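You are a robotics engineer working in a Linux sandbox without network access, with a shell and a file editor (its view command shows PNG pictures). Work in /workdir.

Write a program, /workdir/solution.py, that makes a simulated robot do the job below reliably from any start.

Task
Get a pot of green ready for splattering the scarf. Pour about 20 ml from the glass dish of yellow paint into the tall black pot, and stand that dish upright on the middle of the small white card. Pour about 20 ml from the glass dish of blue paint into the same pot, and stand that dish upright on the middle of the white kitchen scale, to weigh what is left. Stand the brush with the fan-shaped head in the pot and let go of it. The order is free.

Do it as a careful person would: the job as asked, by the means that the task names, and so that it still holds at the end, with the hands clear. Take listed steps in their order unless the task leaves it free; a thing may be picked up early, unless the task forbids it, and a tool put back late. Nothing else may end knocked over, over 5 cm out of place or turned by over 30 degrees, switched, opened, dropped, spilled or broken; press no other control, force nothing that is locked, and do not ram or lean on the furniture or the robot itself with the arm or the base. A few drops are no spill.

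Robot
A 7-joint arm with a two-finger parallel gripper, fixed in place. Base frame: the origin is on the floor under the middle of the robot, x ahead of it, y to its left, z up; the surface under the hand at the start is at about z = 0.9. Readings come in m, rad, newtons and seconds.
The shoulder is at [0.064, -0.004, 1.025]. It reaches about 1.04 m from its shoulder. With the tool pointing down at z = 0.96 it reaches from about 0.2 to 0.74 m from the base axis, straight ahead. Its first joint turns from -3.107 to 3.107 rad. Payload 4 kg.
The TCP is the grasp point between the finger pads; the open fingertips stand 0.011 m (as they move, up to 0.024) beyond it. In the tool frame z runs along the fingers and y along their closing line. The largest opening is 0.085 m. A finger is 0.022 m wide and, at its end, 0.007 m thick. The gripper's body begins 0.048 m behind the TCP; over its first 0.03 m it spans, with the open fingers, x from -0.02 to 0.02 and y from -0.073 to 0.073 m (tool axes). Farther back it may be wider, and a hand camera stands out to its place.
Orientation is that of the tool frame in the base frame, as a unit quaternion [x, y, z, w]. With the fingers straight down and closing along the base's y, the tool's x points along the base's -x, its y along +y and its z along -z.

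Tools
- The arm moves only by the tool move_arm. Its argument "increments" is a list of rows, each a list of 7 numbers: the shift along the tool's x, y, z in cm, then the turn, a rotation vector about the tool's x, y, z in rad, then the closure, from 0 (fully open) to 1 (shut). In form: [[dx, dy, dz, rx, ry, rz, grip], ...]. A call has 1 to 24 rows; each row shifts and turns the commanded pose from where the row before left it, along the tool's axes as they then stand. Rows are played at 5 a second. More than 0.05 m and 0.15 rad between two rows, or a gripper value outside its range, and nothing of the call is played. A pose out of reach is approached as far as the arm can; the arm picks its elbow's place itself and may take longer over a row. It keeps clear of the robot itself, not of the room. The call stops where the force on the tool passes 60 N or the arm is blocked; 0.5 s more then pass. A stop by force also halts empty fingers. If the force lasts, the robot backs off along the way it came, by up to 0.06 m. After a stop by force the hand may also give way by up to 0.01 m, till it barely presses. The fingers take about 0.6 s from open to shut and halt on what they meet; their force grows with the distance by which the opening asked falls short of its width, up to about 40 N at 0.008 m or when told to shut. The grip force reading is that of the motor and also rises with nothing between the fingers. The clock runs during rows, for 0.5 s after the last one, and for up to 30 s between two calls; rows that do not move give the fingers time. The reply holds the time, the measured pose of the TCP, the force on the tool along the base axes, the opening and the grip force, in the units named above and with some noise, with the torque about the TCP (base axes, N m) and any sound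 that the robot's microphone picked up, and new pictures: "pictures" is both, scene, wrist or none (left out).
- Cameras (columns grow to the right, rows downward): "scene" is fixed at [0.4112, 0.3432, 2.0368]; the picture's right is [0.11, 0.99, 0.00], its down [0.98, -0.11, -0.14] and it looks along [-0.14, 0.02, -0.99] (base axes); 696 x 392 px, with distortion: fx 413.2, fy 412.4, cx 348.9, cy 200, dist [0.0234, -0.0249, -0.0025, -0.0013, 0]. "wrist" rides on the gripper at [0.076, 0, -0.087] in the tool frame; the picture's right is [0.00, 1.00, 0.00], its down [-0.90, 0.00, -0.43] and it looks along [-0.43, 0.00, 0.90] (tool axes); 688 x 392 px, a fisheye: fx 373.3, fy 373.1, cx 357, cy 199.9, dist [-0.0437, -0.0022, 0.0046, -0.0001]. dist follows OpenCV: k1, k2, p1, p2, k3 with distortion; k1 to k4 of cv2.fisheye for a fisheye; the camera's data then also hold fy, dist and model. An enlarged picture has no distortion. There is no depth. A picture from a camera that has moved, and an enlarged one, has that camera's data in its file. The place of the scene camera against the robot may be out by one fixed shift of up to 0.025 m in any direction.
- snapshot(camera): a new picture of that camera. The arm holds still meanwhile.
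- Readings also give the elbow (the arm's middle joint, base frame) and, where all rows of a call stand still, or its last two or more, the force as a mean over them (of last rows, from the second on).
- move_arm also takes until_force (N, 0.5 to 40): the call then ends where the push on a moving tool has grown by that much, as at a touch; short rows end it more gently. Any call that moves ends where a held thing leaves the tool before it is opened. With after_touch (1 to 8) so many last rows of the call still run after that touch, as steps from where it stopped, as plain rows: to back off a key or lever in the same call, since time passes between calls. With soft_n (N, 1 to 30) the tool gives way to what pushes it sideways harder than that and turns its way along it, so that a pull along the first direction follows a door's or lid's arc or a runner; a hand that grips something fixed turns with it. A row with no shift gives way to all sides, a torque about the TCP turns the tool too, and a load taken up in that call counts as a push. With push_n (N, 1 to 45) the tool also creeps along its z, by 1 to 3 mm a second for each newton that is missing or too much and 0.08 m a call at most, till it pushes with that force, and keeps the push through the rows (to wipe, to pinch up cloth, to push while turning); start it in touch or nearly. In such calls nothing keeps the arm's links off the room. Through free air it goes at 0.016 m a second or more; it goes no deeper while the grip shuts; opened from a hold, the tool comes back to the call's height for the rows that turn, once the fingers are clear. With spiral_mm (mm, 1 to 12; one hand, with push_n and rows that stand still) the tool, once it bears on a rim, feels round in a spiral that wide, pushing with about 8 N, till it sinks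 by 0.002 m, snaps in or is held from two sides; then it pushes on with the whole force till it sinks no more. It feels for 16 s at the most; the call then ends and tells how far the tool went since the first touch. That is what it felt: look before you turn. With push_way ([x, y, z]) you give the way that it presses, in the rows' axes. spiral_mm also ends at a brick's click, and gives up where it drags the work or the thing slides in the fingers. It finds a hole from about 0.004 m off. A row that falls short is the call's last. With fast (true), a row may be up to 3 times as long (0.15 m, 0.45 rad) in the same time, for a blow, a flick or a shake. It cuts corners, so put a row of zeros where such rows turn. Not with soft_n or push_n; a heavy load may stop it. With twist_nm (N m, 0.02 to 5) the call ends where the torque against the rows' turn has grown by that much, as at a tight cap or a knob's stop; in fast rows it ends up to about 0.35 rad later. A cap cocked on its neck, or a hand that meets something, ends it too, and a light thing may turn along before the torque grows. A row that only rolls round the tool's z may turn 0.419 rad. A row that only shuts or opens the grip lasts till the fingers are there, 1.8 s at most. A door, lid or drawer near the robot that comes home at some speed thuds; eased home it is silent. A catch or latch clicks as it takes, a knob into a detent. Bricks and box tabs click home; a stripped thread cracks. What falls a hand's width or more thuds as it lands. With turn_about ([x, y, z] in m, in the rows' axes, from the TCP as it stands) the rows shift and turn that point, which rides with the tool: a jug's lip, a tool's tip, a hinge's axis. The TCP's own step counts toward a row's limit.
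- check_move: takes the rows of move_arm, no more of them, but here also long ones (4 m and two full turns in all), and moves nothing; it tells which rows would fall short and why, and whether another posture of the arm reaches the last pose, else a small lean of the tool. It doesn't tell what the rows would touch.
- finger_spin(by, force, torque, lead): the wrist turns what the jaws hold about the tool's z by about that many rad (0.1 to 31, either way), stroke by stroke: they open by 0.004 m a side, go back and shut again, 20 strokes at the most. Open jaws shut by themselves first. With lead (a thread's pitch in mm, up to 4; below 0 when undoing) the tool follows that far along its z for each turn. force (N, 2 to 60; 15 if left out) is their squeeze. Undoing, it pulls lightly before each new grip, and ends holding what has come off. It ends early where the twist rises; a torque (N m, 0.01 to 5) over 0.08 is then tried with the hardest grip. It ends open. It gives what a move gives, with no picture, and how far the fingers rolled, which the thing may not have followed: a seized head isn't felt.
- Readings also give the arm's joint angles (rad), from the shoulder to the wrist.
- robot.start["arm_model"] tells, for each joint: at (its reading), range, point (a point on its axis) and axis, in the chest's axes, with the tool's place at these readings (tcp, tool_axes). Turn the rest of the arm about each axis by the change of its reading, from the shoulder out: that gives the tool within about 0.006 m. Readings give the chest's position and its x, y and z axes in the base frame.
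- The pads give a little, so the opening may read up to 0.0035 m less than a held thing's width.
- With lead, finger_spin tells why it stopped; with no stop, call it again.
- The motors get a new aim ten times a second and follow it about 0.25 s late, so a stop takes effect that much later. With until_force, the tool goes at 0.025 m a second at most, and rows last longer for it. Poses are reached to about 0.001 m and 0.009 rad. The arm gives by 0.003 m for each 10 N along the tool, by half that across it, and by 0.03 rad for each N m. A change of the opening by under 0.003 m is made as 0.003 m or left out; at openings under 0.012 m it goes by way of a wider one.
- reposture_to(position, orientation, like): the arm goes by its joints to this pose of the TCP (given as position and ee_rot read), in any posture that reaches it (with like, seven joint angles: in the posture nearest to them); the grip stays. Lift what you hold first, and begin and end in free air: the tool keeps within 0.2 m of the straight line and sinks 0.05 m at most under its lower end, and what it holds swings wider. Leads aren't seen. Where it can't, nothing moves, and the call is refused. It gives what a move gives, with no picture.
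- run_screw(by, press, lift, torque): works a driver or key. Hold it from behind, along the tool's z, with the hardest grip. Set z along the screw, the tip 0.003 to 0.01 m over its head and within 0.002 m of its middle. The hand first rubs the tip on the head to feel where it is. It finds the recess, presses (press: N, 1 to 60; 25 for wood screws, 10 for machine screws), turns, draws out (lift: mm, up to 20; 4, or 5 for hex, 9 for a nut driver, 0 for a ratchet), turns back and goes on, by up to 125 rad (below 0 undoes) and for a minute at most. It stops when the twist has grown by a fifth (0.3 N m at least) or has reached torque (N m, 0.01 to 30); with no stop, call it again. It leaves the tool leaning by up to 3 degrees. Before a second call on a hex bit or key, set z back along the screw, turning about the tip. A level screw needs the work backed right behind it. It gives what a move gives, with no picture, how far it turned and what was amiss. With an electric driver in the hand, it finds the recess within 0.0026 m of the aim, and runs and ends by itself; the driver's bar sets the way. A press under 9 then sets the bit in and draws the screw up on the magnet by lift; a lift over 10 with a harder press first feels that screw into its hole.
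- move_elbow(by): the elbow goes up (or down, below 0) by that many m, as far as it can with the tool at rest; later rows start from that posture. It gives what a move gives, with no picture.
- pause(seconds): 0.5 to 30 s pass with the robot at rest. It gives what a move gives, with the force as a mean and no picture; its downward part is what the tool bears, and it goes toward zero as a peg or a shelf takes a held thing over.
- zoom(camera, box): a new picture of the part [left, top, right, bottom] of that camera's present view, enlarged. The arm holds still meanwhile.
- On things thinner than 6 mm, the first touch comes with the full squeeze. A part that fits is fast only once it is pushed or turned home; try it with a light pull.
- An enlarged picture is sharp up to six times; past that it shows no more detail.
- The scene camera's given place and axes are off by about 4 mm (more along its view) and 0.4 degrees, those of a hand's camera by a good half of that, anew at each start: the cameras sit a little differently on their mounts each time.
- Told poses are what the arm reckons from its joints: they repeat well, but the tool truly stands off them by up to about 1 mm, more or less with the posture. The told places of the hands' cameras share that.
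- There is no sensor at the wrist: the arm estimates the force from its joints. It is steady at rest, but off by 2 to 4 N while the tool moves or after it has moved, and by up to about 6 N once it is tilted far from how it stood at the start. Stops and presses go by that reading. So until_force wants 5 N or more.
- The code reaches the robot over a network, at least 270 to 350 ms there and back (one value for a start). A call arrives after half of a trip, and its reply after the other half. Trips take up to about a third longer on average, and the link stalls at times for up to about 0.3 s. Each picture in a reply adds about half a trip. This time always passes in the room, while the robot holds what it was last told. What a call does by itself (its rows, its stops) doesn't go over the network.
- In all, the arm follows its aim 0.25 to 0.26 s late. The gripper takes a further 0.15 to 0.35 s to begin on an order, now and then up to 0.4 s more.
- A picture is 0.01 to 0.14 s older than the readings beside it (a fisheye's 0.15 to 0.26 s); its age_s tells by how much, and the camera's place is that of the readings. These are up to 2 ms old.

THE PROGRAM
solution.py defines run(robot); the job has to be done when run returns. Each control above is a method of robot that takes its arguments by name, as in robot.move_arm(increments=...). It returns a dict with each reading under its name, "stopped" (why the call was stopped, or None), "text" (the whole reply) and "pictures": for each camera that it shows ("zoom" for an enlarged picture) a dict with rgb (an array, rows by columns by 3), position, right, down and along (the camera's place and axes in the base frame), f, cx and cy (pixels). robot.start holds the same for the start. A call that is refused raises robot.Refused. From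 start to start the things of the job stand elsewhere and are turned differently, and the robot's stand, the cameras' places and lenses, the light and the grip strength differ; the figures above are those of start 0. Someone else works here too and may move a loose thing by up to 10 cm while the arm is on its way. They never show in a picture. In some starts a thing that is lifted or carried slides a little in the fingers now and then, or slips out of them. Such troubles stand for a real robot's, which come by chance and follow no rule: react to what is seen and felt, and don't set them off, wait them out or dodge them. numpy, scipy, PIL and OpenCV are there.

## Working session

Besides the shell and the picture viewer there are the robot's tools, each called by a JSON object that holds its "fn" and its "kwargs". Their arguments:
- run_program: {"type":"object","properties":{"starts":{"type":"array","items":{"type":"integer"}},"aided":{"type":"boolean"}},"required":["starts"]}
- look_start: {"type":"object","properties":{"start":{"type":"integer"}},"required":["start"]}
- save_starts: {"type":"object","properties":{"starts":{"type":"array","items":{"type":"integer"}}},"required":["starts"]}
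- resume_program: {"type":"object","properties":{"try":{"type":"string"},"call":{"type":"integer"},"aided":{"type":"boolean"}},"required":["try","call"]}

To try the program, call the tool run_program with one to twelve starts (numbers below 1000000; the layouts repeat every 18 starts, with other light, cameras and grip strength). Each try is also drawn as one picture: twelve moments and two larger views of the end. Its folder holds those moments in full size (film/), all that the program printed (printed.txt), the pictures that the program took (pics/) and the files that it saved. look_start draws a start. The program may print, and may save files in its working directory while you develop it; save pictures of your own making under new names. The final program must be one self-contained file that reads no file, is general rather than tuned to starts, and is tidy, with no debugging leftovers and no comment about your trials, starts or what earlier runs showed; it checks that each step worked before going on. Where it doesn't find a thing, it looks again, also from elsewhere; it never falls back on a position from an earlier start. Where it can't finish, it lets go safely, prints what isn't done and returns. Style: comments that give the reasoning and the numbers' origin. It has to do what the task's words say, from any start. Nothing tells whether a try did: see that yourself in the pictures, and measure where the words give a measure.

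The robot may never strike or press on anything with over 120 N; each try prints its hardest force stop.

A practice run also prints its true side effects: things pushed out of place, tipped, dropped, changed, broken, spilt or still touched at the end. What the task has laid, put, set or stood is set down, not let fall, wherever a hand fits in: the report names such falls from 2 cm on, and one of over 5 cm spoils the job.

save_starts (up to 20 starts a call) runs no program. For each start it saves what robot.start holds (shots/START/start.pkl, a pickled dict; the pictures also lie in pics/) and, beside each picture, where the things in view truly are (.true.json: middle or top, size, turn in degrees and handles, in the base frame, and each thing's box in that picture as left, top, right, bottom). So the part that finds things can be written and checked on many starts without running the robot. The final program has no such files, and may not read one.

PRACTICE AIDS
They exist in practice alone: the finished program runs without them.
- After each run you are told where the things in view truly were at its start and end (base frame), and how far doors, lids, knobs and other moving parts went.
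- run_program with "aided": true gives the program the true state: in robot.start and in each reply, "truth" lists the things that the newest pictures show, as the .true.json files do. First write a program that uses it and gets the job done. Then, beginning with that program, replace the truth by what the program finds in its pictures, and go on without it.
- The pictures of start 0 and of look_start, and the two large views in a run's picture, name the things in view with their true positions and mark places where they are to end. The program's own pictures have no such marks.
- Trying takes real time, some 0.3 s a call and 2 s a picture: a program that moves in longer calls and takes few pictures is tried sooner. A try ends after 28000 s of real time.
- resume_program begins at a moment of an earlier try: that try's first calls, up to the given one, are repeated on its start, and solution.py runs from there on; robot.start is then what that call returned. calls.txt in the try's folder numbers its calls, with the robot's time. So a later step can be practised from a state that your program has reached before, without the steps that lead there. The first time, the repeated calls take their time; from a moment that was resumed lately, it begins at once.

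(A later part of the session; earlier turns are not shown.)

```bash
cd /workdir; ls; ls dev; wc -l solution.py; sed -n 1,420p solution.py
```

```text
dev
m.png
m2.png
m_scene0.png
m_scene1.png
m_scene2.png
m_wrist0.png
m_wrist1.png
m_wrist2.png
pics
runs
shots
solution.py
start0
a_head.py
an.py
b_see.py
build.sh
c_gauge.py
d_arm.py
e1.py
e2.py
e3.py
e4.py
e_job.py
j.py
k1.py
lib0.py
mont.py
p1.py
p2.py
p3.py
sc.py
t1.py
t10.py
t11.py
t12.py
t13.py
t14.py
t15.py
t2.py
t3.py
t4.py
t5.py
t6.py
t7.py
t8.py
t9.py
z_c.py
z_rec.py
z_score.py
z_swap.py
z_x1.py
z_x2.py
z_x3.py
z_x4.py
z_x5.py
z_x6.py
1131 solution.py
"""Mix a pot of green: 20 ml of yellow, 20 ml of blue, then the fan brush.

Things are found in top-down views made from the cameras' pictures, and found
again just before they are used, as they may have been moved.  A dish is dosed
by its tilt: the paint's level tells how much it holds, and a dish held at a
given tilt runs down to a known rest.  The level is read again afterwards.

Lengths are in m and angles in rad, in the base frame, unless said otherwise.
The hand's attitude is given by `yaw`, the compass direction of its camera side
(tool x), and `lean`, by how much the fingers point towards that side.
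"""
from functools import partial

import cv2
import numpy as np
from scipy import ndimage
from scipy.optimize import least_squares
from scipy.spatial.transform import Rotation

UP = np.array([0.0, 0.0, 1.0])

# The things' sizes, as measured in the cameras' pictures.
TABLE_Z = 0.900
DISH_RADIUS, DISH_HEIGHT = 0.0345, 0.036
RING_RADIUS = 0.0328          # the dark line that shows on the glass rim
BORE_RADIUS, BORE_DEPTH = 0.0301, 0.0296      # the dish's inside
POT_RADIUS, POT_TOP, POT_FLOOR = 0.040, TABLE_Z + 0.125, TABLE_Z + 0.008
CARD_SIZE, CARD_TOP = (0.127, 0.089), TABLE_Z + 0.001
SCALE_SIZE, SCALE_TOP = (0.220, 0.170), TABLE_Z + 0.018
PAN_SHIFT = 0.018             # the display takes one end, so the pan lies off centre
BRUSH_LENGTH, BRUSH_Z = 0.189, TABLE_Z + 0.004

# The arm, from the task's text and its model.
SHOULDER = np.array([0.064, 0.0, 1.025])
HAND_LENGTH = 0.310           # from the wrist's bend to the TCP


class Trouble(Exception):
    """A step did not work out; it may when it is begun anew."""


class Lost(Trouble):
    """A thing was not found, even by a search."""


def heading(yaw):
    return np.array([np.cos(yaw), np.sin(yaw), 0.0])


def outward(point):
    """The compass direction from the shoulder to a point."""
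    return np.arctan2(point[1] - SHOULDER[1], point[0] - SHOULDER[0])


def wrap(angle):
    return (angle + np.pi) % (2 * np.pi) - np.pi


def at_height(point, z):
    return np.array([point[0], point[1], z])


def apart(a, b):
    """The distance of two points as seen from above."""
    return float(np.hypot(a[0] - b[0], a[1] - b[1]))


def ramp(value, zero, one):
    """A soft threshold: 0 at `zero`, 1 at `one`."""
    return np.clip((value - zero) / (one - zero), 0.0, 1.0)


def tool_axes(yaw, lean):
    """The tool's x, y and z axes as the columns of a matrix."""
    ahead = heading(yaw)
    x = ahead * np.cos(lean) + UP * np.sin(lean)
    z = ahead * np.sin(lean) - UP * np.cos(lean)
    return np.column_stack([x, np.cross(z, x), z])


# ------------------------------------------------------------------ seeing

class Picture:
    """A camera's picture that can be asked for the colour at points in the room."""

    def __init__(self, data, reading, on_hand, load=None, side_error=0.0):
        self.data, self.on_hand, self.load = data, on_hand, load
        self.rgb = np.asarray(data["rgb"], np.float32)
        self.tcp = np.asarray(reading["position"], float)
        self.axes = Rotation.from_quat(reading["ee_rot"]).as_matrix()
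        self.eye = np.asarray(data["position"], float) - on_hand * side_error * self.axes[:, 1]
        self.elbow = np.asarray(reading["elbow"], float)
        self.opening = reading["opening"]

    def pixels(self, points):
        """Columns and rows of points, by OpenCV's lens models."""
        cam = self.data
        x, y, z = ((points - self.eye) @ np.asarray(cam[k]) for k in ("right", "down", "along"))
        k = cam.get("dist")
        if k is not None and cam.get("model") == "fisheye":
            r = np.hypot(x, y) + 1e-9
            t = np.arctan2(r, z)
            gain = t * np.polyval([k[3], k[2], k[1], k[0], 1.0], t * t) / r
            a, b = x * gain, y * gain
        else:
            z = np.maximum(z, 1e-3)
            a, b = x / z, y / z
            if k is not None:
                r2 = np.minimum(a * a + b * b, 2.0)   # the polynomial folds back far outside
                gain = np.polyval([k[4], k[1], k[0], 1.0], r2)
                a, b = (a * gain + 2 * k[2] * a * b + k[3] * (r2 + 2 * a * a),
                        b * gain + 2 * k[3] * a * b + k[2] * (r2 + 2 * b * b))
        return cam["cx"] + cam["f"] * a, cam["cy"] + cam.get("fy", cam["f"]) * b

    def colours(self, points):
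        """The colours at a grid of points, and whether each lies inside the picture."""
        u, v = self.pixels(points)
        rows, columns = self.rgb.shape[:2]
        inside = (u >= 1) & (u <= columns - 2) & (v >= 1) & (v <= rows - 2)
        rgb = cv2.remap(self.rgb, u.astype(np.float32), v.astype(np.float32),
                        cv2.INTER_LINEAR, borderMode=cv2.BORDER_REPLICATE)
        return rgb, inside

    def hidden(self, points):
        """Which points the robot itself, or what it holds, keeps from this camera."""
        rays = points - self.eye
        rays /= np.linalg.norm(rays, axis=-1, keepdims=True)

        def passes(centre, radius):
            to_centre = centre - self.eye
            return to_centre @ to_centre - (rays @ to_centre) ** 2 < radius ** 2

        if not self.on_hand:
            wrist = self.tcp - HAND_LENGTH * self.axes[:, 2]
            links = ((self.tcp - 0.04 * self.axes[:, 2], wrist, 0.07),
                     (wrist, self.elbow, 0.05), (self.elbow, SHOULDER, 0.05))
            return np.any([passes(a + (b - a) * s, radius) for a, b, radius in links
                           for s in np.linspace(0, 1, 8)], axis=0)
        # The fingers fill the view below their tips, but for the gap between them.
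        eye, way = (self.eye - self.tcp) @ self.axes, rays @ self.axes
        x_at_tips = eye[0] + way[..., 0] * (0.026 - eye[2]) / np.maximum(way[..., 2], 1e-3)
        y_at_pads = np.abs(way[..., 1]) * (eye[0] + 0.012) / np.maximum(-way[..., 0], 1e-3)
        half_gap = 0.0 if self.load else self.opening / 2 - 0.006
        hidden = (x_at_tips < 0.018) & (y_at_pads >= half_gap) & (y_at_pads < 0.12)
        if self.load == "dish":
            hidden |= passes(self.tcp - 0.010 * UP, 0.041)
        elif self.load == "brush":
            hidden |= np.abs(way[..., 1]) < 0.075     # 1 cm a side at the handle's distance
        return hidden | (rays[..., 2] > -0.45)        # grazing views are too smeared to use

    def paper(self):
        """The colour of the table's brown paper, which all other colours are judged against."""
        pixels = self.rgb[::3, ::3].reshape(-1, 3)
        tint = -np.diff(np.log(pixels + 4), axis=1)
        brown = np.all((tint > 0.1) & (tint < 0.55), axis=1) & (pixels[:, 1] > 45)
        return np.median(pixels[brown], axis=0) if brown.sum() > 50 else pixels.mean(axis=0)


def side_error(picture):
    """How far along the closing line the hand's camera sees things off their place.

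    A dish leaves the open fingers only 8 mm a side, and the camera's mount may
    take half of that.  The fingers truly mirror each other about the TCP.
    """
    step = 0.0002
    y, z = np.meshgrid(np.arange(-400, 401) * step, np.arange(-0.03, 0.006, 0.001))
    finger_sides = np.stack([np.full_like(y, 0.011), y, z], axis=-1)
    rgb, _ = picture.colours(picture.tcp + finger_sides @ picture.axes.T)
    edges = np.tanh(20 * ndimage.gaussian_filter1d(np.log(rgb.mean(-1) + 15), 2, axis=1, order=1))
    shift = max(range(-60, 61), key=lambda n: -np.sum(edges * np.roll(edges[:, ::-1], n, axis=1)))
    return shift * step / 2


def paint_index(rgb, colour):
    """Near 0 for paper, white and grey in any light; about 1 or more for this paint."""
    r, g, b = np.moveaxis(np.log(rgb + 8), -1, 0)
    return 2 * g - b - r if colour == "yellow" else b - r


class TopView:
    """What a picture shows of a level plane within the arm's reach, as a map."""

    STEP = 0.0025             # about the scene camera's pixel on the table

    def __init__(self, picture, z, reach=0.85):
        coarse = self.grid(np.arange(-0.3, 0.9, 0.02), np.arange(-0.9, 0.9, 0.02), z)
        shown = coarse[picture.colours(coarse)[1] & ~picture.hidden(coarse)]
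        low, high = (shown.min(0), shown.max(0)) if len(shown) else (coarse[0, 0],) * 2
        self.points = self.grid(*(np.arange(low[i] - 0.06, high[i] + 0.06, self.STEP)
                                  for i in (0, 1)), z)
        self.rgb, inside = picture.colours(self.points)
        self.seen = (inside & ~picture.hidden(self.points)).astype(np.float32)
        self.paper = picture.paper()
        self.bright = self.rgb / self.paper
        # How far a colour's tint has come on the way from grey (0) to the paper's (1).
        tint = -np.diff(np.log(self.rgb + 4), axis=-1)
        paper_tint = -np.diff(np.log(self.paper + 4))
        brown = tint @ paper_tint / (paper_tint @ paper_tint + 1e-6)
        self.white = ramp(brown, 0.7, 0.4) * ramp(self.bright[..., 2], 1.0, 1.35)
        on_paper = (np.abs(brown - 1.1) < 0.5) * self.seen
        window = (int(0.3 / self.STEP),) * 2
        on_table = cv2.blur(on_paper, window) > 0.25 * cv2.blur(self.seen, window)
        radius = np.hypot(self.points[..., 0], self.points[..., 1])
        self.allowed = on_table & (radius > 0.25) & (radius < reach)

    @staticmethod
    def grid(xs, ys, z):
        return np.stack([*np.meshgrid(xs, ys), np.full((len(ys), len(xs)), z)], axis=-1)

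    def offsets(self, size, yaw=0.0):
        """A pattern's cells, as distances from its middle along and across `yaw`."""
        n = int(size / self.STEP) + 1
        x, y = np.meshgrid(*[np.arange(-n, n + 1) * self.STEP] * 2)
        return x * np.cos(yaw) + y * np.sin(yaw), y * np.cos(yaw) - x * np.sin(yaw)

    def mean(self, values, cells, unseen):
        """The mean of `values` under a pattern, at each place; unseen cells count `unseen`."""
        filled = ((values - unseen) * self.seen).astype(np.float32)
        weights = cells.astype(np.float32) / cells.sum()
        return cv2.filter2D(filled, -1, weights, borderType=cv2.BORDER_CONSTANT) + unseen

    def contrast(self, values, inner, outer):
        """1 where `values` fill the inner cells and none of the outer; unseen parts give 0.3."""
        return self.mean(values, inner, 0.65) - self.mean(values, outer, 0.35)

    def peak(self, score):
        """The best score and its place: the middle of its plateau."""
        score = np.where(self.allowed, score, -1.0)
        best = np.unravel_index(score.argmax(), score.shape)
        labels, _ = ndimage.label(score > score[best] - 0.04)
        return float(score[best]), self.points[labels == labels[best]].mean(axis=0)


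class Place:
    """Where a thing is; `yaw` is the direction of its length, if it has one."""

    def __init__(self, point, yaw=0.0, score=0.0):
        self.point, self.yaw, self.score = np.asarray(point, float), yaw, score

    def offsets(self, points):
        """The distances of points from the thing's middle, along it and across it."""
        return [(points - self.point) @ heading(self.yaw + turn) for turn in (0.0, np.pi / 2)]

    def strip(self, along, across):
        """The grid of points at these distances."""
        return (self.point + along[:, None, None] * heading(self.yaw)
                + across[None, :, None] * heading(self.yaw + np.pi / 2))


def find_dish(picture, colour, floor=TABLE_Z):
    """A disc of paint as wide as a dish's bore, about 2 cm above what the dish stands on."""
    view = TopView(picture, floor + 0.02)
    radius = np.hypot(*view.offsets(0.055))
    paint = ramp(paint_index(view.rgb, colour), 0.35, 0.6) * (view.bright.max(-1) > 0.7)
    score, point = view.peak(view.contrast(paint, radius < 0.030, np.abs(radius - 0.048) < 0.005))
    return Place(point, score=score) if score > 0.6 else None


def find_pot(picture, least=0.52):
    """The pot's dark mouth.  Its glossy outside mirrors the table and is of no use."""
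    view = TopView(picture, POT_TOP, reach=0.78)
    radius = np.hypot(*view.offsets(0.055))
    dark = ramp(view.bright[..., ::2].mean(-1), 0.55, 0.35)    # not green, which the paint gives
    score, point = view.peak(view.contrast(dark, radius < 0.036, np.abs(radius - 0.046) < 0.005))
    return Place(point, score=score) if score > least else None


def beyond_outline(along, across, size):
    return np.maximum(np.abs(along) - size[0] / 2, np.abs(across) - size[1] / 2)


def find_white_rectangle(view, size):
    """Only a band along the outline counts, so a thing standing in the middle does no harm."""
    found = []
    for yaw in np.radians(np.arange(0, 180, 5)):
        beyond = beyond_outline(*view.offsets(np.hypot(*size) / 2 + 0.015, yaw), size)
        score, point = view.peak(view.contrast(view.white, np.abs(beyond + 0.006) < 0.005,
                                               np.abs(beyond - 0.007) < 0.006))
        found.append(Place(point, yaw, score))
    best = max(found, key=lambda place: place.score)
    return best if best.score > 0.62 else None


def find_card(picture):
    return find_white_rectangle(TopView(picture, CARD_TOP), CARD_SIZE)


def find_scale(picture):
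    """The scale's body; `yaw` points from its display to its pan."""
    view = TopView(picture, SCALE_TOP)
    scale = find_white_rectangle(view, SCALE_SIZE)
    if scale is None:
        return None
    along, across = scale.offsets(view.points)
    marked = {}
    for side in (1, -1):
        end = (np.abs(side * along - 0.085) < 0.015) & (np.abs(across) < 0.068)
        if view.seen[end].mean() > 0.9:
            red = view.rgb[end][:, 0]
            marked[side] = np.mean(red < 0.85 * np.percentile(red, 70))
    # Display and button cover a third of their end, the maker's name a twentieth of the other.
    if len(marked) == 2:
        display = max(marked, key=marked.get)
    elif marked:
        (side, share), = marked.items()
        display = side if share > 0.18 else -side
    else:
        display = -np.sign(np.cos(scale.yaw - outward(scale.point)))   # facing its user
    scale.yaw += np.pi * (display > 0)
    return scale


def find_brush(picture):
    """The brush's middle; `yaw` points from its tail to its head."""
    view = TopView(picture, BRUSH_Z)
    # The handle is a thin ridge in the blue channel, which the brown paper is poor in.
    blue = np.log(view.rgb[..., 2] + 8)
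    ridge = ramp(blue - cv2.morphologyEx(blue, cv2.MORPH_OPEN, np.ones((7, 7))), 0.1, 0.45)
    found = []
    for yaw in np.radians(np.arange(0, 180, 4)):
        along, across = view.offsets(0.075, yaw)
        beside = view.mean(np.maximum(view.white, ridge),
                           (np.abs(along) < 0.07) & (np.abs(np.abs(across) - 0.012) < 0.004), 0.35)
        score, point = view.peak(view.mean(ridge, (np.abs(along) < 0.07) & (np.abs(across) < 0.002),
                                           0.3) - beside)
        found.append(Place(point, yaw, score))
    brush = max(found, key=lambda place: place.score)
    return trace_brush(picture, brush) if brush.score > 0.45 else None


def trace_brush(picture, brush):
    """Lay the line exactly on the handle, then tell the head from the tail."""
    along, across = np.arange(-0.15, 0.15, 0.001), np.arange(-0.016, 0.0161, 0.0005)
    middle = np.abs(across) < 0.008
    for _ in range(3):
        points = brush.strip(along, across)
        rgb, inside = picture.colours(points)
        seen = inside & ~picture.hidden(points)
        blue = np.log(rgb[..., 2] + 8)
        ground = np.maximum(blue[:, :8].mean(1), blue[:, -8:].mean(1))
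        handle = ramp(blue - ground[:, None], 0.15, 0.45) * seen * middle
        weight = handle.sum(1) * (np.abs(along) < 0.06)
        if np.count_nonzero(weight) < 30:
            return None
        slope, shift = np.polyfit(along, handle @ across / (handle.sum(1) + 1e-6), 1, w=weight)
        brush = Place(brush.point + shift * heading(brush.yaw + np.pi / 2),
                      brush.yaw + np.arctan(slope))
    white = handle.max(1)
    # Bristles are yellower than paper or floor by 0.06 to 0.13 of the paint's index.
    yellow = paint_index(rgb, "yellow") - np.median(paint_index(rgb, "yellow")[seen])
    bristles = ramp((yellow * seen)[:, np.abs(across) < 0.01].mean(1), 0.02, 0.08)

    def between(values, way, tail, near, far):
        from_tail = (along - tail) * way
        return values[(from_tail >= near) & (from_tail < far)].mean()

    # From the tail: nothing before it, 14 cm of white, a metal ferrule, 2 cm of tan bristles.
    fit, way, tail = max(
        (between(white, way, tail, 0, 0.14) + between(white, way, tail, 0, 0.01) / 2
         - between(white, way, tail, -0.01, 0) / 2 - between(white, way, tail, 0.172, 0.187) / 2
         + between(bristles, way, tail, 0.172, 0.187), way, tail)
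        for way in (1, -1) for tail in -way * np.arange(0.04, 0.125, 0.001))
    # The scene camera is too far off to show bristles; it only says where to look.
    if picture.on_hand and between(bristles, way, tail, 0.172, 0.187) < 0.25:
        return None
    return Place(brush.point + (tail + way * BRUSH_LENGTH / 2) * heading(brush.yaw),
                 brush.yaw + np.pi * (way < 0), fit)


def outline_in_place(picture, place, size):
    """From close above: does what shows of a white rectangle's outline lie where it lay?"""
    view = TopView(picture, place.point[2])
    beyond = beyond_outline(*place.offsets(view.points), size)
    inner, outer = (view.white[(np.abs(beyond - gap) < 0.004) & (view.seen > 0)]
                    for gap in (-0.010, 0.010))
    return min(inner.size, outer.size) > 0 and inner.mean() - outer.mean() > 0.75


def tail_in_place(picture, brush):
    """From close above: does the white handle still begin where it began?"""
    from_tail, across = np.arange(-0.02, 0.08, 0.001), np.arange(-0.011, 0.0111, 0.001)
    blue = picture.colours(brush.strip(from_tail - BRUSH_LENGTH / 2, across))[0][..., 2]
    handle = blue[:, 4:-4].max(1) > 1.3 * np.maximum(blue[:, 0], blue[:, -1])
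    return handle[from_tail > 0.008].mean() > 0.8 and handle[from_tail < -0.008].mean() < 0.5


def wall_hides_handle(picture, pot):
    """Seen from the side, the pot's dark wall lies in front of a brush that is inside."""
    facing = np.arctan2(*(picture.eye - pot.point)[1::-1])
    wall = np.array([[pot.point + POT_RADIUS * heading(facing + angle) - down * UP
                      for angle in np.linspace(-0.5, 0.5, 41)] for down in (0.008, 0.012, 0.016)])
    # The wall is far darker than the table, the white handle brighter.
    return np.percentile(picture.colours(wall)[0].mean(-1), 95) < np.median(picture.rgb)


def handle_in_mouth(picture, pot):
    """Seen from above, a standing brush's white handle crosses the pot's dark mouth."""
    view = TopView(picture, POT_TOP)
    mouth = np.linalg.norm(view.points - pot.point, axis=-1) < POT_RADIUS - 0.008
    return np.sum(view.bright[mouth][:, 2] > 0.9) >= 8      # 1 cm of handle


FINDERS = {"yellow": partial(find_dish, colour="yellow"), "blue": partial(find_dish, colour="blue"),
           "pot": find_pot, "card": find_card, "scale": find_scale, "brush": find_brush}


# ---------------------------------------------------------- gauging a dish

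class Rim:
    """A dish's rim: its middle, and its pitch (above 0: the side towards `yaw` hangs low)."""

    def __init__(self, centre, yaw, pitch=0.0):
        self.centre, self.yaw, self.pitch = np.asarray(centre, float), yaw, pitch
        self.left = heading(yaw + np.pi / 2)
        self.ahead = heading(yaw) * np.cos(pitch) - UP * np.sin(pitch)
        self.axis = np.cross(self.ahead, self.left)

    def spokes(self, angles):
        return np.outer(np.cos(angles), self.ahead) + np.outer(np.sin(angles), self.left)
```

```bash
cd /workdir; sed -n 420,790p solution.py
```

```text
def fit_rim(picture, guess, free_pitch=False):
    """Fit the dark ring on the rim; its known radius gives the distance too.

    Returns how many of 120 spokes bear the fit out, and the rim.
    """
    angles = np.linspace(0, 2 * np.pi, 120, endpoint=False)
    step = 0.0001

    def ring_response(rim, radii):
        points = rim.centre + rim.spokes(angles)[:, None] * radii[None, :, None]
        rgb, inside = picture.colours(points)
        light = ndimage.gaussian_filter1d(np.log(rgb.max(-1) + 15), 3, axis=1)
        flanks = np.minimum(np.roll(light, 13, 1), np.roll(light, -13, 1))   # ring: 1.6 mm wide
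        return points, np.clip(flanks - light, 0, 0.6) * inside

    # First the circle, shifted and scaled, that gathers the most of the ring.
    rim = guess
    for grain in (0.0009, 0.0003):
        radii = RING_RADIUS + np.arange(-25 * grain, 25 * grain, step)
        response = ndimage.gaussian_filter1d(ring_response(rim, radii)[1], 0.6 * grain / step, axis=1)
        grid = np.arange(-10, 11) * grain
        shifts = np.stack(np.meshgrid(grid, grid, grid / 2), axis=-1).reshape(-1, 3)
        circles = RING_RADIUS + shifts @ [np.cos(angles), np.sin(angles), np.ones_like(angles)]
        cells = np.clip(np.rint((circles - radii[0]) / step).astype(int), 0, len(radii) - 1)
        dx, dy, dr = shifts[response[np.arange(len(angles)), cells].sum(1).argmax()]
        apparent = rim.centre + dx * rim.ahead + dy * rim.left
        rim = Rim(picture.eye + (apparent - picture.eye) * RING_RADIUS / (RING_RADIUS + dr),
                  rim.yaw, rim.pitch)
    # Then the pose that puts the ring's point on each spoke at the ring's radius.
    for _ in range(3):
        points, response = ring_response(rim, RING_RADIUS + np.arange(-28, 29) * step)
        weights = response[:, 13:-13] ** 2
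        clear = weights.max(1) > 0.2 ** 2
        if clear.sum() < 30:
            return 0, guess
        found = np.einsum("ij,ijk->ik", weights[clear], points[clear, 13:-13])
        rays = found / weights[clear].sum(1, keepdims=True) - picture.eye

        def posed(x):
            return Rim(x[:3], guess.yaw, x[3] if free_pitch else guess.pitch)

        def misses(x):
            pose = posed(x)
            depth = (pose.centre - picture.eye) @ pose.axis / (rays @ pose.axis)
            hits = picture.eye + rays * depth[:, None]
            return np.linalg.norm(hits - pose.centre, axis=1) - RING_RADIUS

        fit = least_squares(misses, [*rim.centre, rim.pitch], loss="cauchy", f_scale=0.00015,
                            x_scale=[1, 1, 1, 30])
        rim = posed(fit.x)
    return int(np.sum(np.abs(fit.fun) < 0.0004)), rim


def paint_depth(picture, rim, colour):
    """How far the paint lies below the middle of the rim, read off the far wall.

    Paint that has wetted the wall stays there as a streaky film with half the
    colour at most, so the level is where the colour comes to its full strength.
    """
    wall = rim.centre + BORE_RADIUS * rim.spokes(np.radians(np.arange(120, 241, 1.0)))
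    depths = np.arange(0.004, 0.034, 0.0001)
    down = (wall[:, 2, None] - rim.centre[2] + depths) / rim.axis[2]
    rgb, inside = picture.colours(wall[:, None] - down[..., None] * rim.axis)
    paint = np.percentile(paint_index(rgb, colour) * inside, 35, axis=0)
    if paint.max() < 0.75:
        return None           # too little is left to cover the floor
    # The yellow's edge shows 0.8 mm higher than the blue's at the same weight of paint.
    return float(depths[np.argmax(paint > 0.68 * paint.max())]) + 0.0008 * (colour == "yellow")


def tilt_for(depth):
    """The tilt at which a dish runs down so far that, upright again, its paint lies at `depth`.

    What stays is the wedge under a level plane.  The paint is thick, so its flow
    stops with that plane still 2.4 mm over the lip (calibrated by weight).
    """
    tilts = np.radians(np.arange(5.0, 76.0))
    from_lip = np.linspace(0, 2 * BORE_RADIUS, 121)
    widths = np.sqrt(np.abs(from_lip * (2 * BORE_RADIUS - from_lip)))
    heights = np.maximum(BORE_DEPTH + 0.0024 - np.outer(np.tan(tilts), from_lip), 0)
    return float(np.interp(depth, BORE_DEPTH - np.average(heights, axis=1, weights=widths), tilts))


# ------------------------------------------------------------------ moving

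class Pose:
    """An attitude of the hand, with the tool point `pivot` put at `point`."""

    def __init__(self, point, yaw, lean, roll=0.0, pivot=(0.0, 0.0, 0.0)):
        self.point, self.pivot = np.asarray(point, float), np.asarray(pivot, float)
        self.yaw, self.lean, self.roll = yaw, lean, roll
        self.axes = Rotation.from_rotvec(roll * heading(yaw)).as_matrix() @ tool_axes(yaw, lean)
        self.tcp = self.point - self.axes @ self.pivot

    @classmethod
    def of(cls, point, axes, near_yaw, pivot=(0.0, 0.0, 0.0)):
        """Yaw is counted on past a half turn, as the last joint cannot go round and round."""
        yaw = near_yaw + wrap(np.arctan2(axes[0, 1], -axes[1, 1]) - near_yaw)
        return cls(point, yaw, np.arctan2(axes[2, 0], -axes[2, 2]), -np.arcsin(axes[2, 1]), pivot)

    def where(self, tool_point):
        return self.tcp + np.asarray(tool_point) @ self.axes.T

    def moved(self, shift):
        return Pose(self.point + shift, self.yaw, self.lean, self.roll, self.pivot)

    def at(self, z):
        return self.moved((z - self.point[2]) * UP)

    def near(self, other, distance):
        """A turn counts by what it makes at 15 cm, the length of a held brush."""
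        askew = Rotation.from_matrix(self.axes.T @ other.axes).magnitude()
        return max(np.linalg.norm(self.tcp - other.tcp), 0.15 * askew) < distance

    def towards(self, goal, shares):
        """Poses on the way to `goal`.  Its pivot swings round the shoulder, clear of the robot."""
        def polar(pose):
            point = pose.where(goal.pivot)
            return np.array([outward(point), apart(point, SHOULDER), point[2],
                             pose.yaw, pose.lean, pose.roll])

        start, change = polar(self), polar(goal) - polar(self)
        return [Pose(at_height(SHOULDER + radius * heading(azimuth), z), *angles, goal.pivot)
                for azimuth, radius, z, *angles in start + np.outer(shares, change)]


class Arm:
    """The robot's controls in terms of poses, with every move and every hold checked."""

    # The opening on a dish and on the brush's handle, with the pads' give.
    OPENINGS = {"dish": (0.058, 0.073), "brush": (0.0025, 0.012)}

    def __init__(self, robot):
        self.robot, self.grip, self.load = robot, 0.0, None
        start = robot.start
        self.take(start, outward(start["position"]) + start["joint angles"][6])
        self.side_error = side_error(Picture(start["pictures"]["wrist"], start, True))

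    def take(self, reading, near_yaw):
        self.reading = reading
        axes = Rotation.from_quat(reading["ee_rot"]).as_matrix()
        self.pose = Pose.of(reading["position"], axes, near_yaw)

    def call(self, control, **arguments):
        try:
            return getattr(self.robot, control)(**arguments)
        except self.robot.Refused as refusal:
            raise Trouble(f"{control} was refused: {refusal}") from None

    def fits(self, load):
        least, most = self.OPENINGS[load]
        return least < self.reading["opening"] < most

    def check_hold(self):
        gone = "left the tool" in (self.reading["stopped"] or "")
        if self.load and (gone or not self.fits(self.load)):
            load, self.load = self.load, None
            raise Trouble(f"the {load} has slipped out of the fingers")

    def rows(self, poses):
        return [[*map(float, (b.tcp - a.tcp) @ a.axes * 100),
                 *map(float, Rotation.from_matrix(a.axes.T @ b.axes).as_rotvec()), self.grip]
                for a, b in zip([self.pose, *poses], poses)]

    def can_follow(self, goals):
        shares = np.linspace(0, 1, min(24 // len(goals), 6) + 1)[1:]
        poses = [pose for a, b in zip([self.pose, *goals], goals) for pose in a.towards(b, shares)]
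        return "fall short" not in self.call("check_move", increments=self.rows(poses))["text"]

    def glide(self, goal, speed, spin, **options):
        """Go to `goal`, easing in and out so that paint doesn't slosh; tell why it stopped."""
        start = self.pose
        steps = np.array(self.rows(start.towards(goal, np.arange(1, 17) / 16)))
        seconds = 16 * np.pi / 2 * max(np.linalg.norm(steps[:, :3], axis=1).max() / 100 / speed,
                                       np.linalg.norm(steps[:, 3:6], axis=1).max() / spin)
        rows = max(int(np.ceil(5 * seconds)), 3)
        calls = int(np.ceil(rows / 24))       # the arm rests between calls, so each one is eased
        eased = (1 - np.cos(np.linspace(0, np.pi, int(np.ceil(rows / calls)) + 1)[1:])) / 2
        for done in range(calls):
            poses = start.towards(goal, (done + eased) / calls)
            self.take(self.call("move_arm", increments=self.rows(poses), pictures="none", **options),
                      poses[len(poses) // 2].yaw)
            self.check_hold()
            if self.reading["stopped"] or not self.pose.near(poses[-1], 0.02):
                break
        return self.reading["stopped"]

    def move(self, goal, speed=0.22, spin=0.65):
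        """A move through free air.  The top speeds lie just under the limits of a row."""
        for _ in range(3):            # an arm that fell short may get there with its elbow elsewhere
            stopped = self.glide(goal, speed, spin)
            if stopped:
                raise Trouble(stopped)
            if self.pose.near(goal, 0.003):
                return
        raise Trouble("the arm does not get to its pose")

    def feel(self, goal, speed=0.012):
        """Creep towards `goal`; tell whether something was in the way.

        The force reading swings by up to 4 N either way in motion, so 9 N is
        asked for, and a touch counts only if a second push gets no farther.
        """
        for push in range(8):
            before = self.pose.tcp
            stopped = self.glide(goal, speed, 0.2, until_force=9)
            if stopped and push and np.linalg.norm(self.pose.tcp - before) < 0.002:
                return True
            if not stopped and self.pose.near(goal, 0.004):
                return False
        raise Trouble("the arm does not get to its pose")

    def fingers(self, grip):
        self.grip, self.load = grip, None
        rows = [[0.0] * 6 + [grip]] * 3
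        self.take(self.call("move_arm", increments=rows, pictures="none"), self.pose.yaw)

    def grasp(self, load):
        """Shut the fingers; if they hold anything but `load`, open them as they were."""
        before = self.grip
        self.fingers(1.0)
        if not self.fits(load):
            self.fingers(before)
            raise Trouble(f"the fingers missed the {load}")
        self.load = load

    def wait(self, seconds):
        self.take(self.call("pause", seconds=seconds), self.pose.yaw)
        self.check_hold()

    def unwind(self, goal):
        """Go by the joints to the posture with the elbow up and the last joint at mid range."""
        like = [float(outward(goal.tcp)), 0.4, 0.0, 1.2, 0.0, 1.2, 0.0]
        orientation = Rotation.from_matrix(goal.axes).as_quat()
        try:
            reading = self.robot.reposture_to(position=goal.tcp.tolist(),
                                              orientation=orientation.tolist(), like=like)
        except self.robot.Refused:
            return                    # the present posture has to do
        self.take(reading, goal.yaw)

    def go_and_look(self, goal):
        """With the upper arm upright, joints 1 and 3 wind against each other from move to move,
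        till the shoulder is in the hand's way.  That is undone here, high up and with no load.
        """
        self.move(goal)
        if not self.load and abs(self.reading["joint angles"][2]) > 0.5:
            self.unwind(goal)
        return self.picture("wrist")

    def picture(self, camera, box=None):
        reply = (self.call("zoom", camera=camera, box=box) if box
                 else self.call("snapshot", camera=camera))
        return Picture(reply["pictures"]["zoom" if box else camera], self.reading,
                       camera == "wrist", self.load, self.side_error)


# ----------------------------------------------------------------- the job

LEAN = np.radians(20)         # makes the hand's camera look nearly straight down
CARRY_Z = POT_TOP + 0.065     # of the TCP: a held dish passes 3.5 cm over the pot
LOOK_Z = POT_TOP + 0.145      # of the TCP: the whole scale fits into the picture
LIFT_SPEED = 0.06             # m/s: things are taken up gently, as the dishes are full
BRUSH_GRIP = 0.6              # 34 mm open: the tips hardly sink as they shut from there
CAMERA = np.array([0.076, 0.0, -0.087])
DISH_BOX = [220, 112, 500, 392]     # where a dish between the fingers shows in the picture
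RIM_OVER_TCP = 0.006          # held any deeper, a dish makes the fingers curl round it
DOSE = 20e-6 / (np.pi * BORE_RADIUS ** 2)     # 20 ml, as a drop of the level: 7 mm
LOOKOUTS = [at_height(SHOULDER + radius * heading(np.radians(azimuth)), TABLE_Z)
            for radius in (0.55, 0.35, 0.72) for azimuth in (0, 45, 90, -45)]

# What the dishes are stood on: its size, and how far its middle lies from its outline's.
MARKS = {"card": (CARD_SIZE, 0.0), "scale": (SCALE_SIZE, PAN_SHIFT)}

# Seen from above, as rounded boxes: half length, half width, radius, and the top's height.
OUTLINES = {"pot": (0, 0, POT_RADIUS, POT_TOP),
            "yellow": (0, 0, DISH_RADIUS, SCALE_TOP + DISH_HEIGHT),
            "blue": (0, 0, DISH_RADIUS, SCALE_TOP + DISH_HEIGHT),
            "scale": (SCALE_SIZE[0] / 2, SCALE_SIZE[1] / 2, 0, SCALE_TOP)}


def hand_balls(opening):
    """Balls that cover the hand: their x, y and z in the tool frame, and their radii."""
    half = opening / 2
    finger = [(0, half + 0.004, 0.008, 0.012), (0, half + 0.012, -0.018, 0.016),
              (0, 0.4 * half + 0.036, -0.052, 0.024)]
    body = [(0, 0, -0.100, 0.046), (0, 0, -0.150, 0.046), (-0.030, 0, -0.116, 0.036)]
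    camera = [(0.085, 0, -0.100, 0.032), (0.050, 0, -0.110, 0.025)]
    return np.array(finger + [(x, -y, z, r) for x, y, z, r in finger] + body + camera)


def gap_beside(name, place, points):
    """How far points lie outside a thing's outline, seen from above."""
    half_length, half_width, radius, _ = OUTLINES[name]
    along, across = np.abs(place.offsets(points))
    return np.maximum(np.hypot(np.maximum(along - half_length, 0),
                               np.maximum(across - half_width, 0)) - radius, 0)


def look_pose(aim, turn=0.0):
    """The camera sees `aim` 11 degrees ahead: midway between the fingers and the picture's top."""
    yaw = outward(aim) + turn
    eye = tool_axes(yaw, LEAN) @ CAMERA
    tcp = aim - eye - (LOOK_Z + eye[2] - aim[2]) * np.tan(np.radians(11)) * heading(yaw)
    radius = np.clip(apart(tcp, SHOULDER), 0.22, 0.65)      # the reach at this height
    return Pose(at_height(SHOULDER + radius * heading(outward(tcp)), LOOK_Z), yaw, LEAN)


class Job:
    """The steps of the task.  Each can be begun anew from wherever a trouble left it."""

    def __init__(self, robot):
        self.arm = Arm(robot)
        self.places = {}          # where each thing was last seen
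        self.full = {}            # a dish's paint depth before any was poured
        self.tilts = {}           # how far a dish has been tilted over the pot
        self.dosed, self.doubted = set(), set()
        self.taken_from = None    # the pose in which the present load was gripped
        self.rim = None           # a held dish's rim in the tool frame,
        self.level_lean = LEAN    # the lean at which it is level,
        self.eye_error = 0.0      # and by how much the camera sees it too high
        self.head = None          # a held brush's head in the tool frame

    # Finding things

    def note(self, picture, names):
        """Things seen in passing.  Only a clear sight replaces an earlier one: the robot's
        dark stand, or a thing cut by the picture's edge, can score up to about 0.65.
        """
        for name in names:
            place = FINDERS[name](picture)
            if place and (name not in self.places or place.score > 0.7):
                self.places[name] = place

    def survey(self):
        start = self.arm.robot.start
        for camera in ("scene", "wrist"):
            self.note(Picture(start["pictures"][camera], start, camera == "wrist"),
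                      [name for name in FINDERS if name not in self.places])
        first = self.places.get("yellow")
        self.arm.unwind(look_pose(first.point if first else LOOKOUTS[0]))

    def hints(self, name):
        """Where a thing was last seen, where the scene camera has it, and then a search."""
        yield self.places.pop(name, None)
        yield FINDERS[name](self.arm.picture("scene"))
        for lookout in LOOKOUTS:
            yield (FINDERS[name](self.arm.go_and_look(look_pose(lookout)))
                   or FINDERS[name](self.arm.picture("scene")))

    def locate(self, name):
        """A thing's place, once the hand's camera has found it right where it was aimed."""
        for count, place in enumerate(self.hints(name)):
            for _ in range(3):
                if place is None:
                    break
                aim = place.point
                picture = self.arm.go_and_look(look_pose(aim, turn=(0.0, 0.5, -0.5)[count % 3]))
                place = FINDERS[name](picture)
                if place and apart(place.point, aim) < 0.04:
                    self.note(picture, [other for other in OUTLINES if other != name and (
                        other not in self.places or apart(self.places[other].point, aim) < 0.3)])
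                    self.places[name] = place
                    return place
        raise Lost(f"{name} is not to be found")

    def confirm(self, name, **known):
        """A last look from where the hand is, in case the thing was moved while it came."""
        before, place = self.places[name], FINDERS[name](self.arm.picture("wrist"), **known)
```

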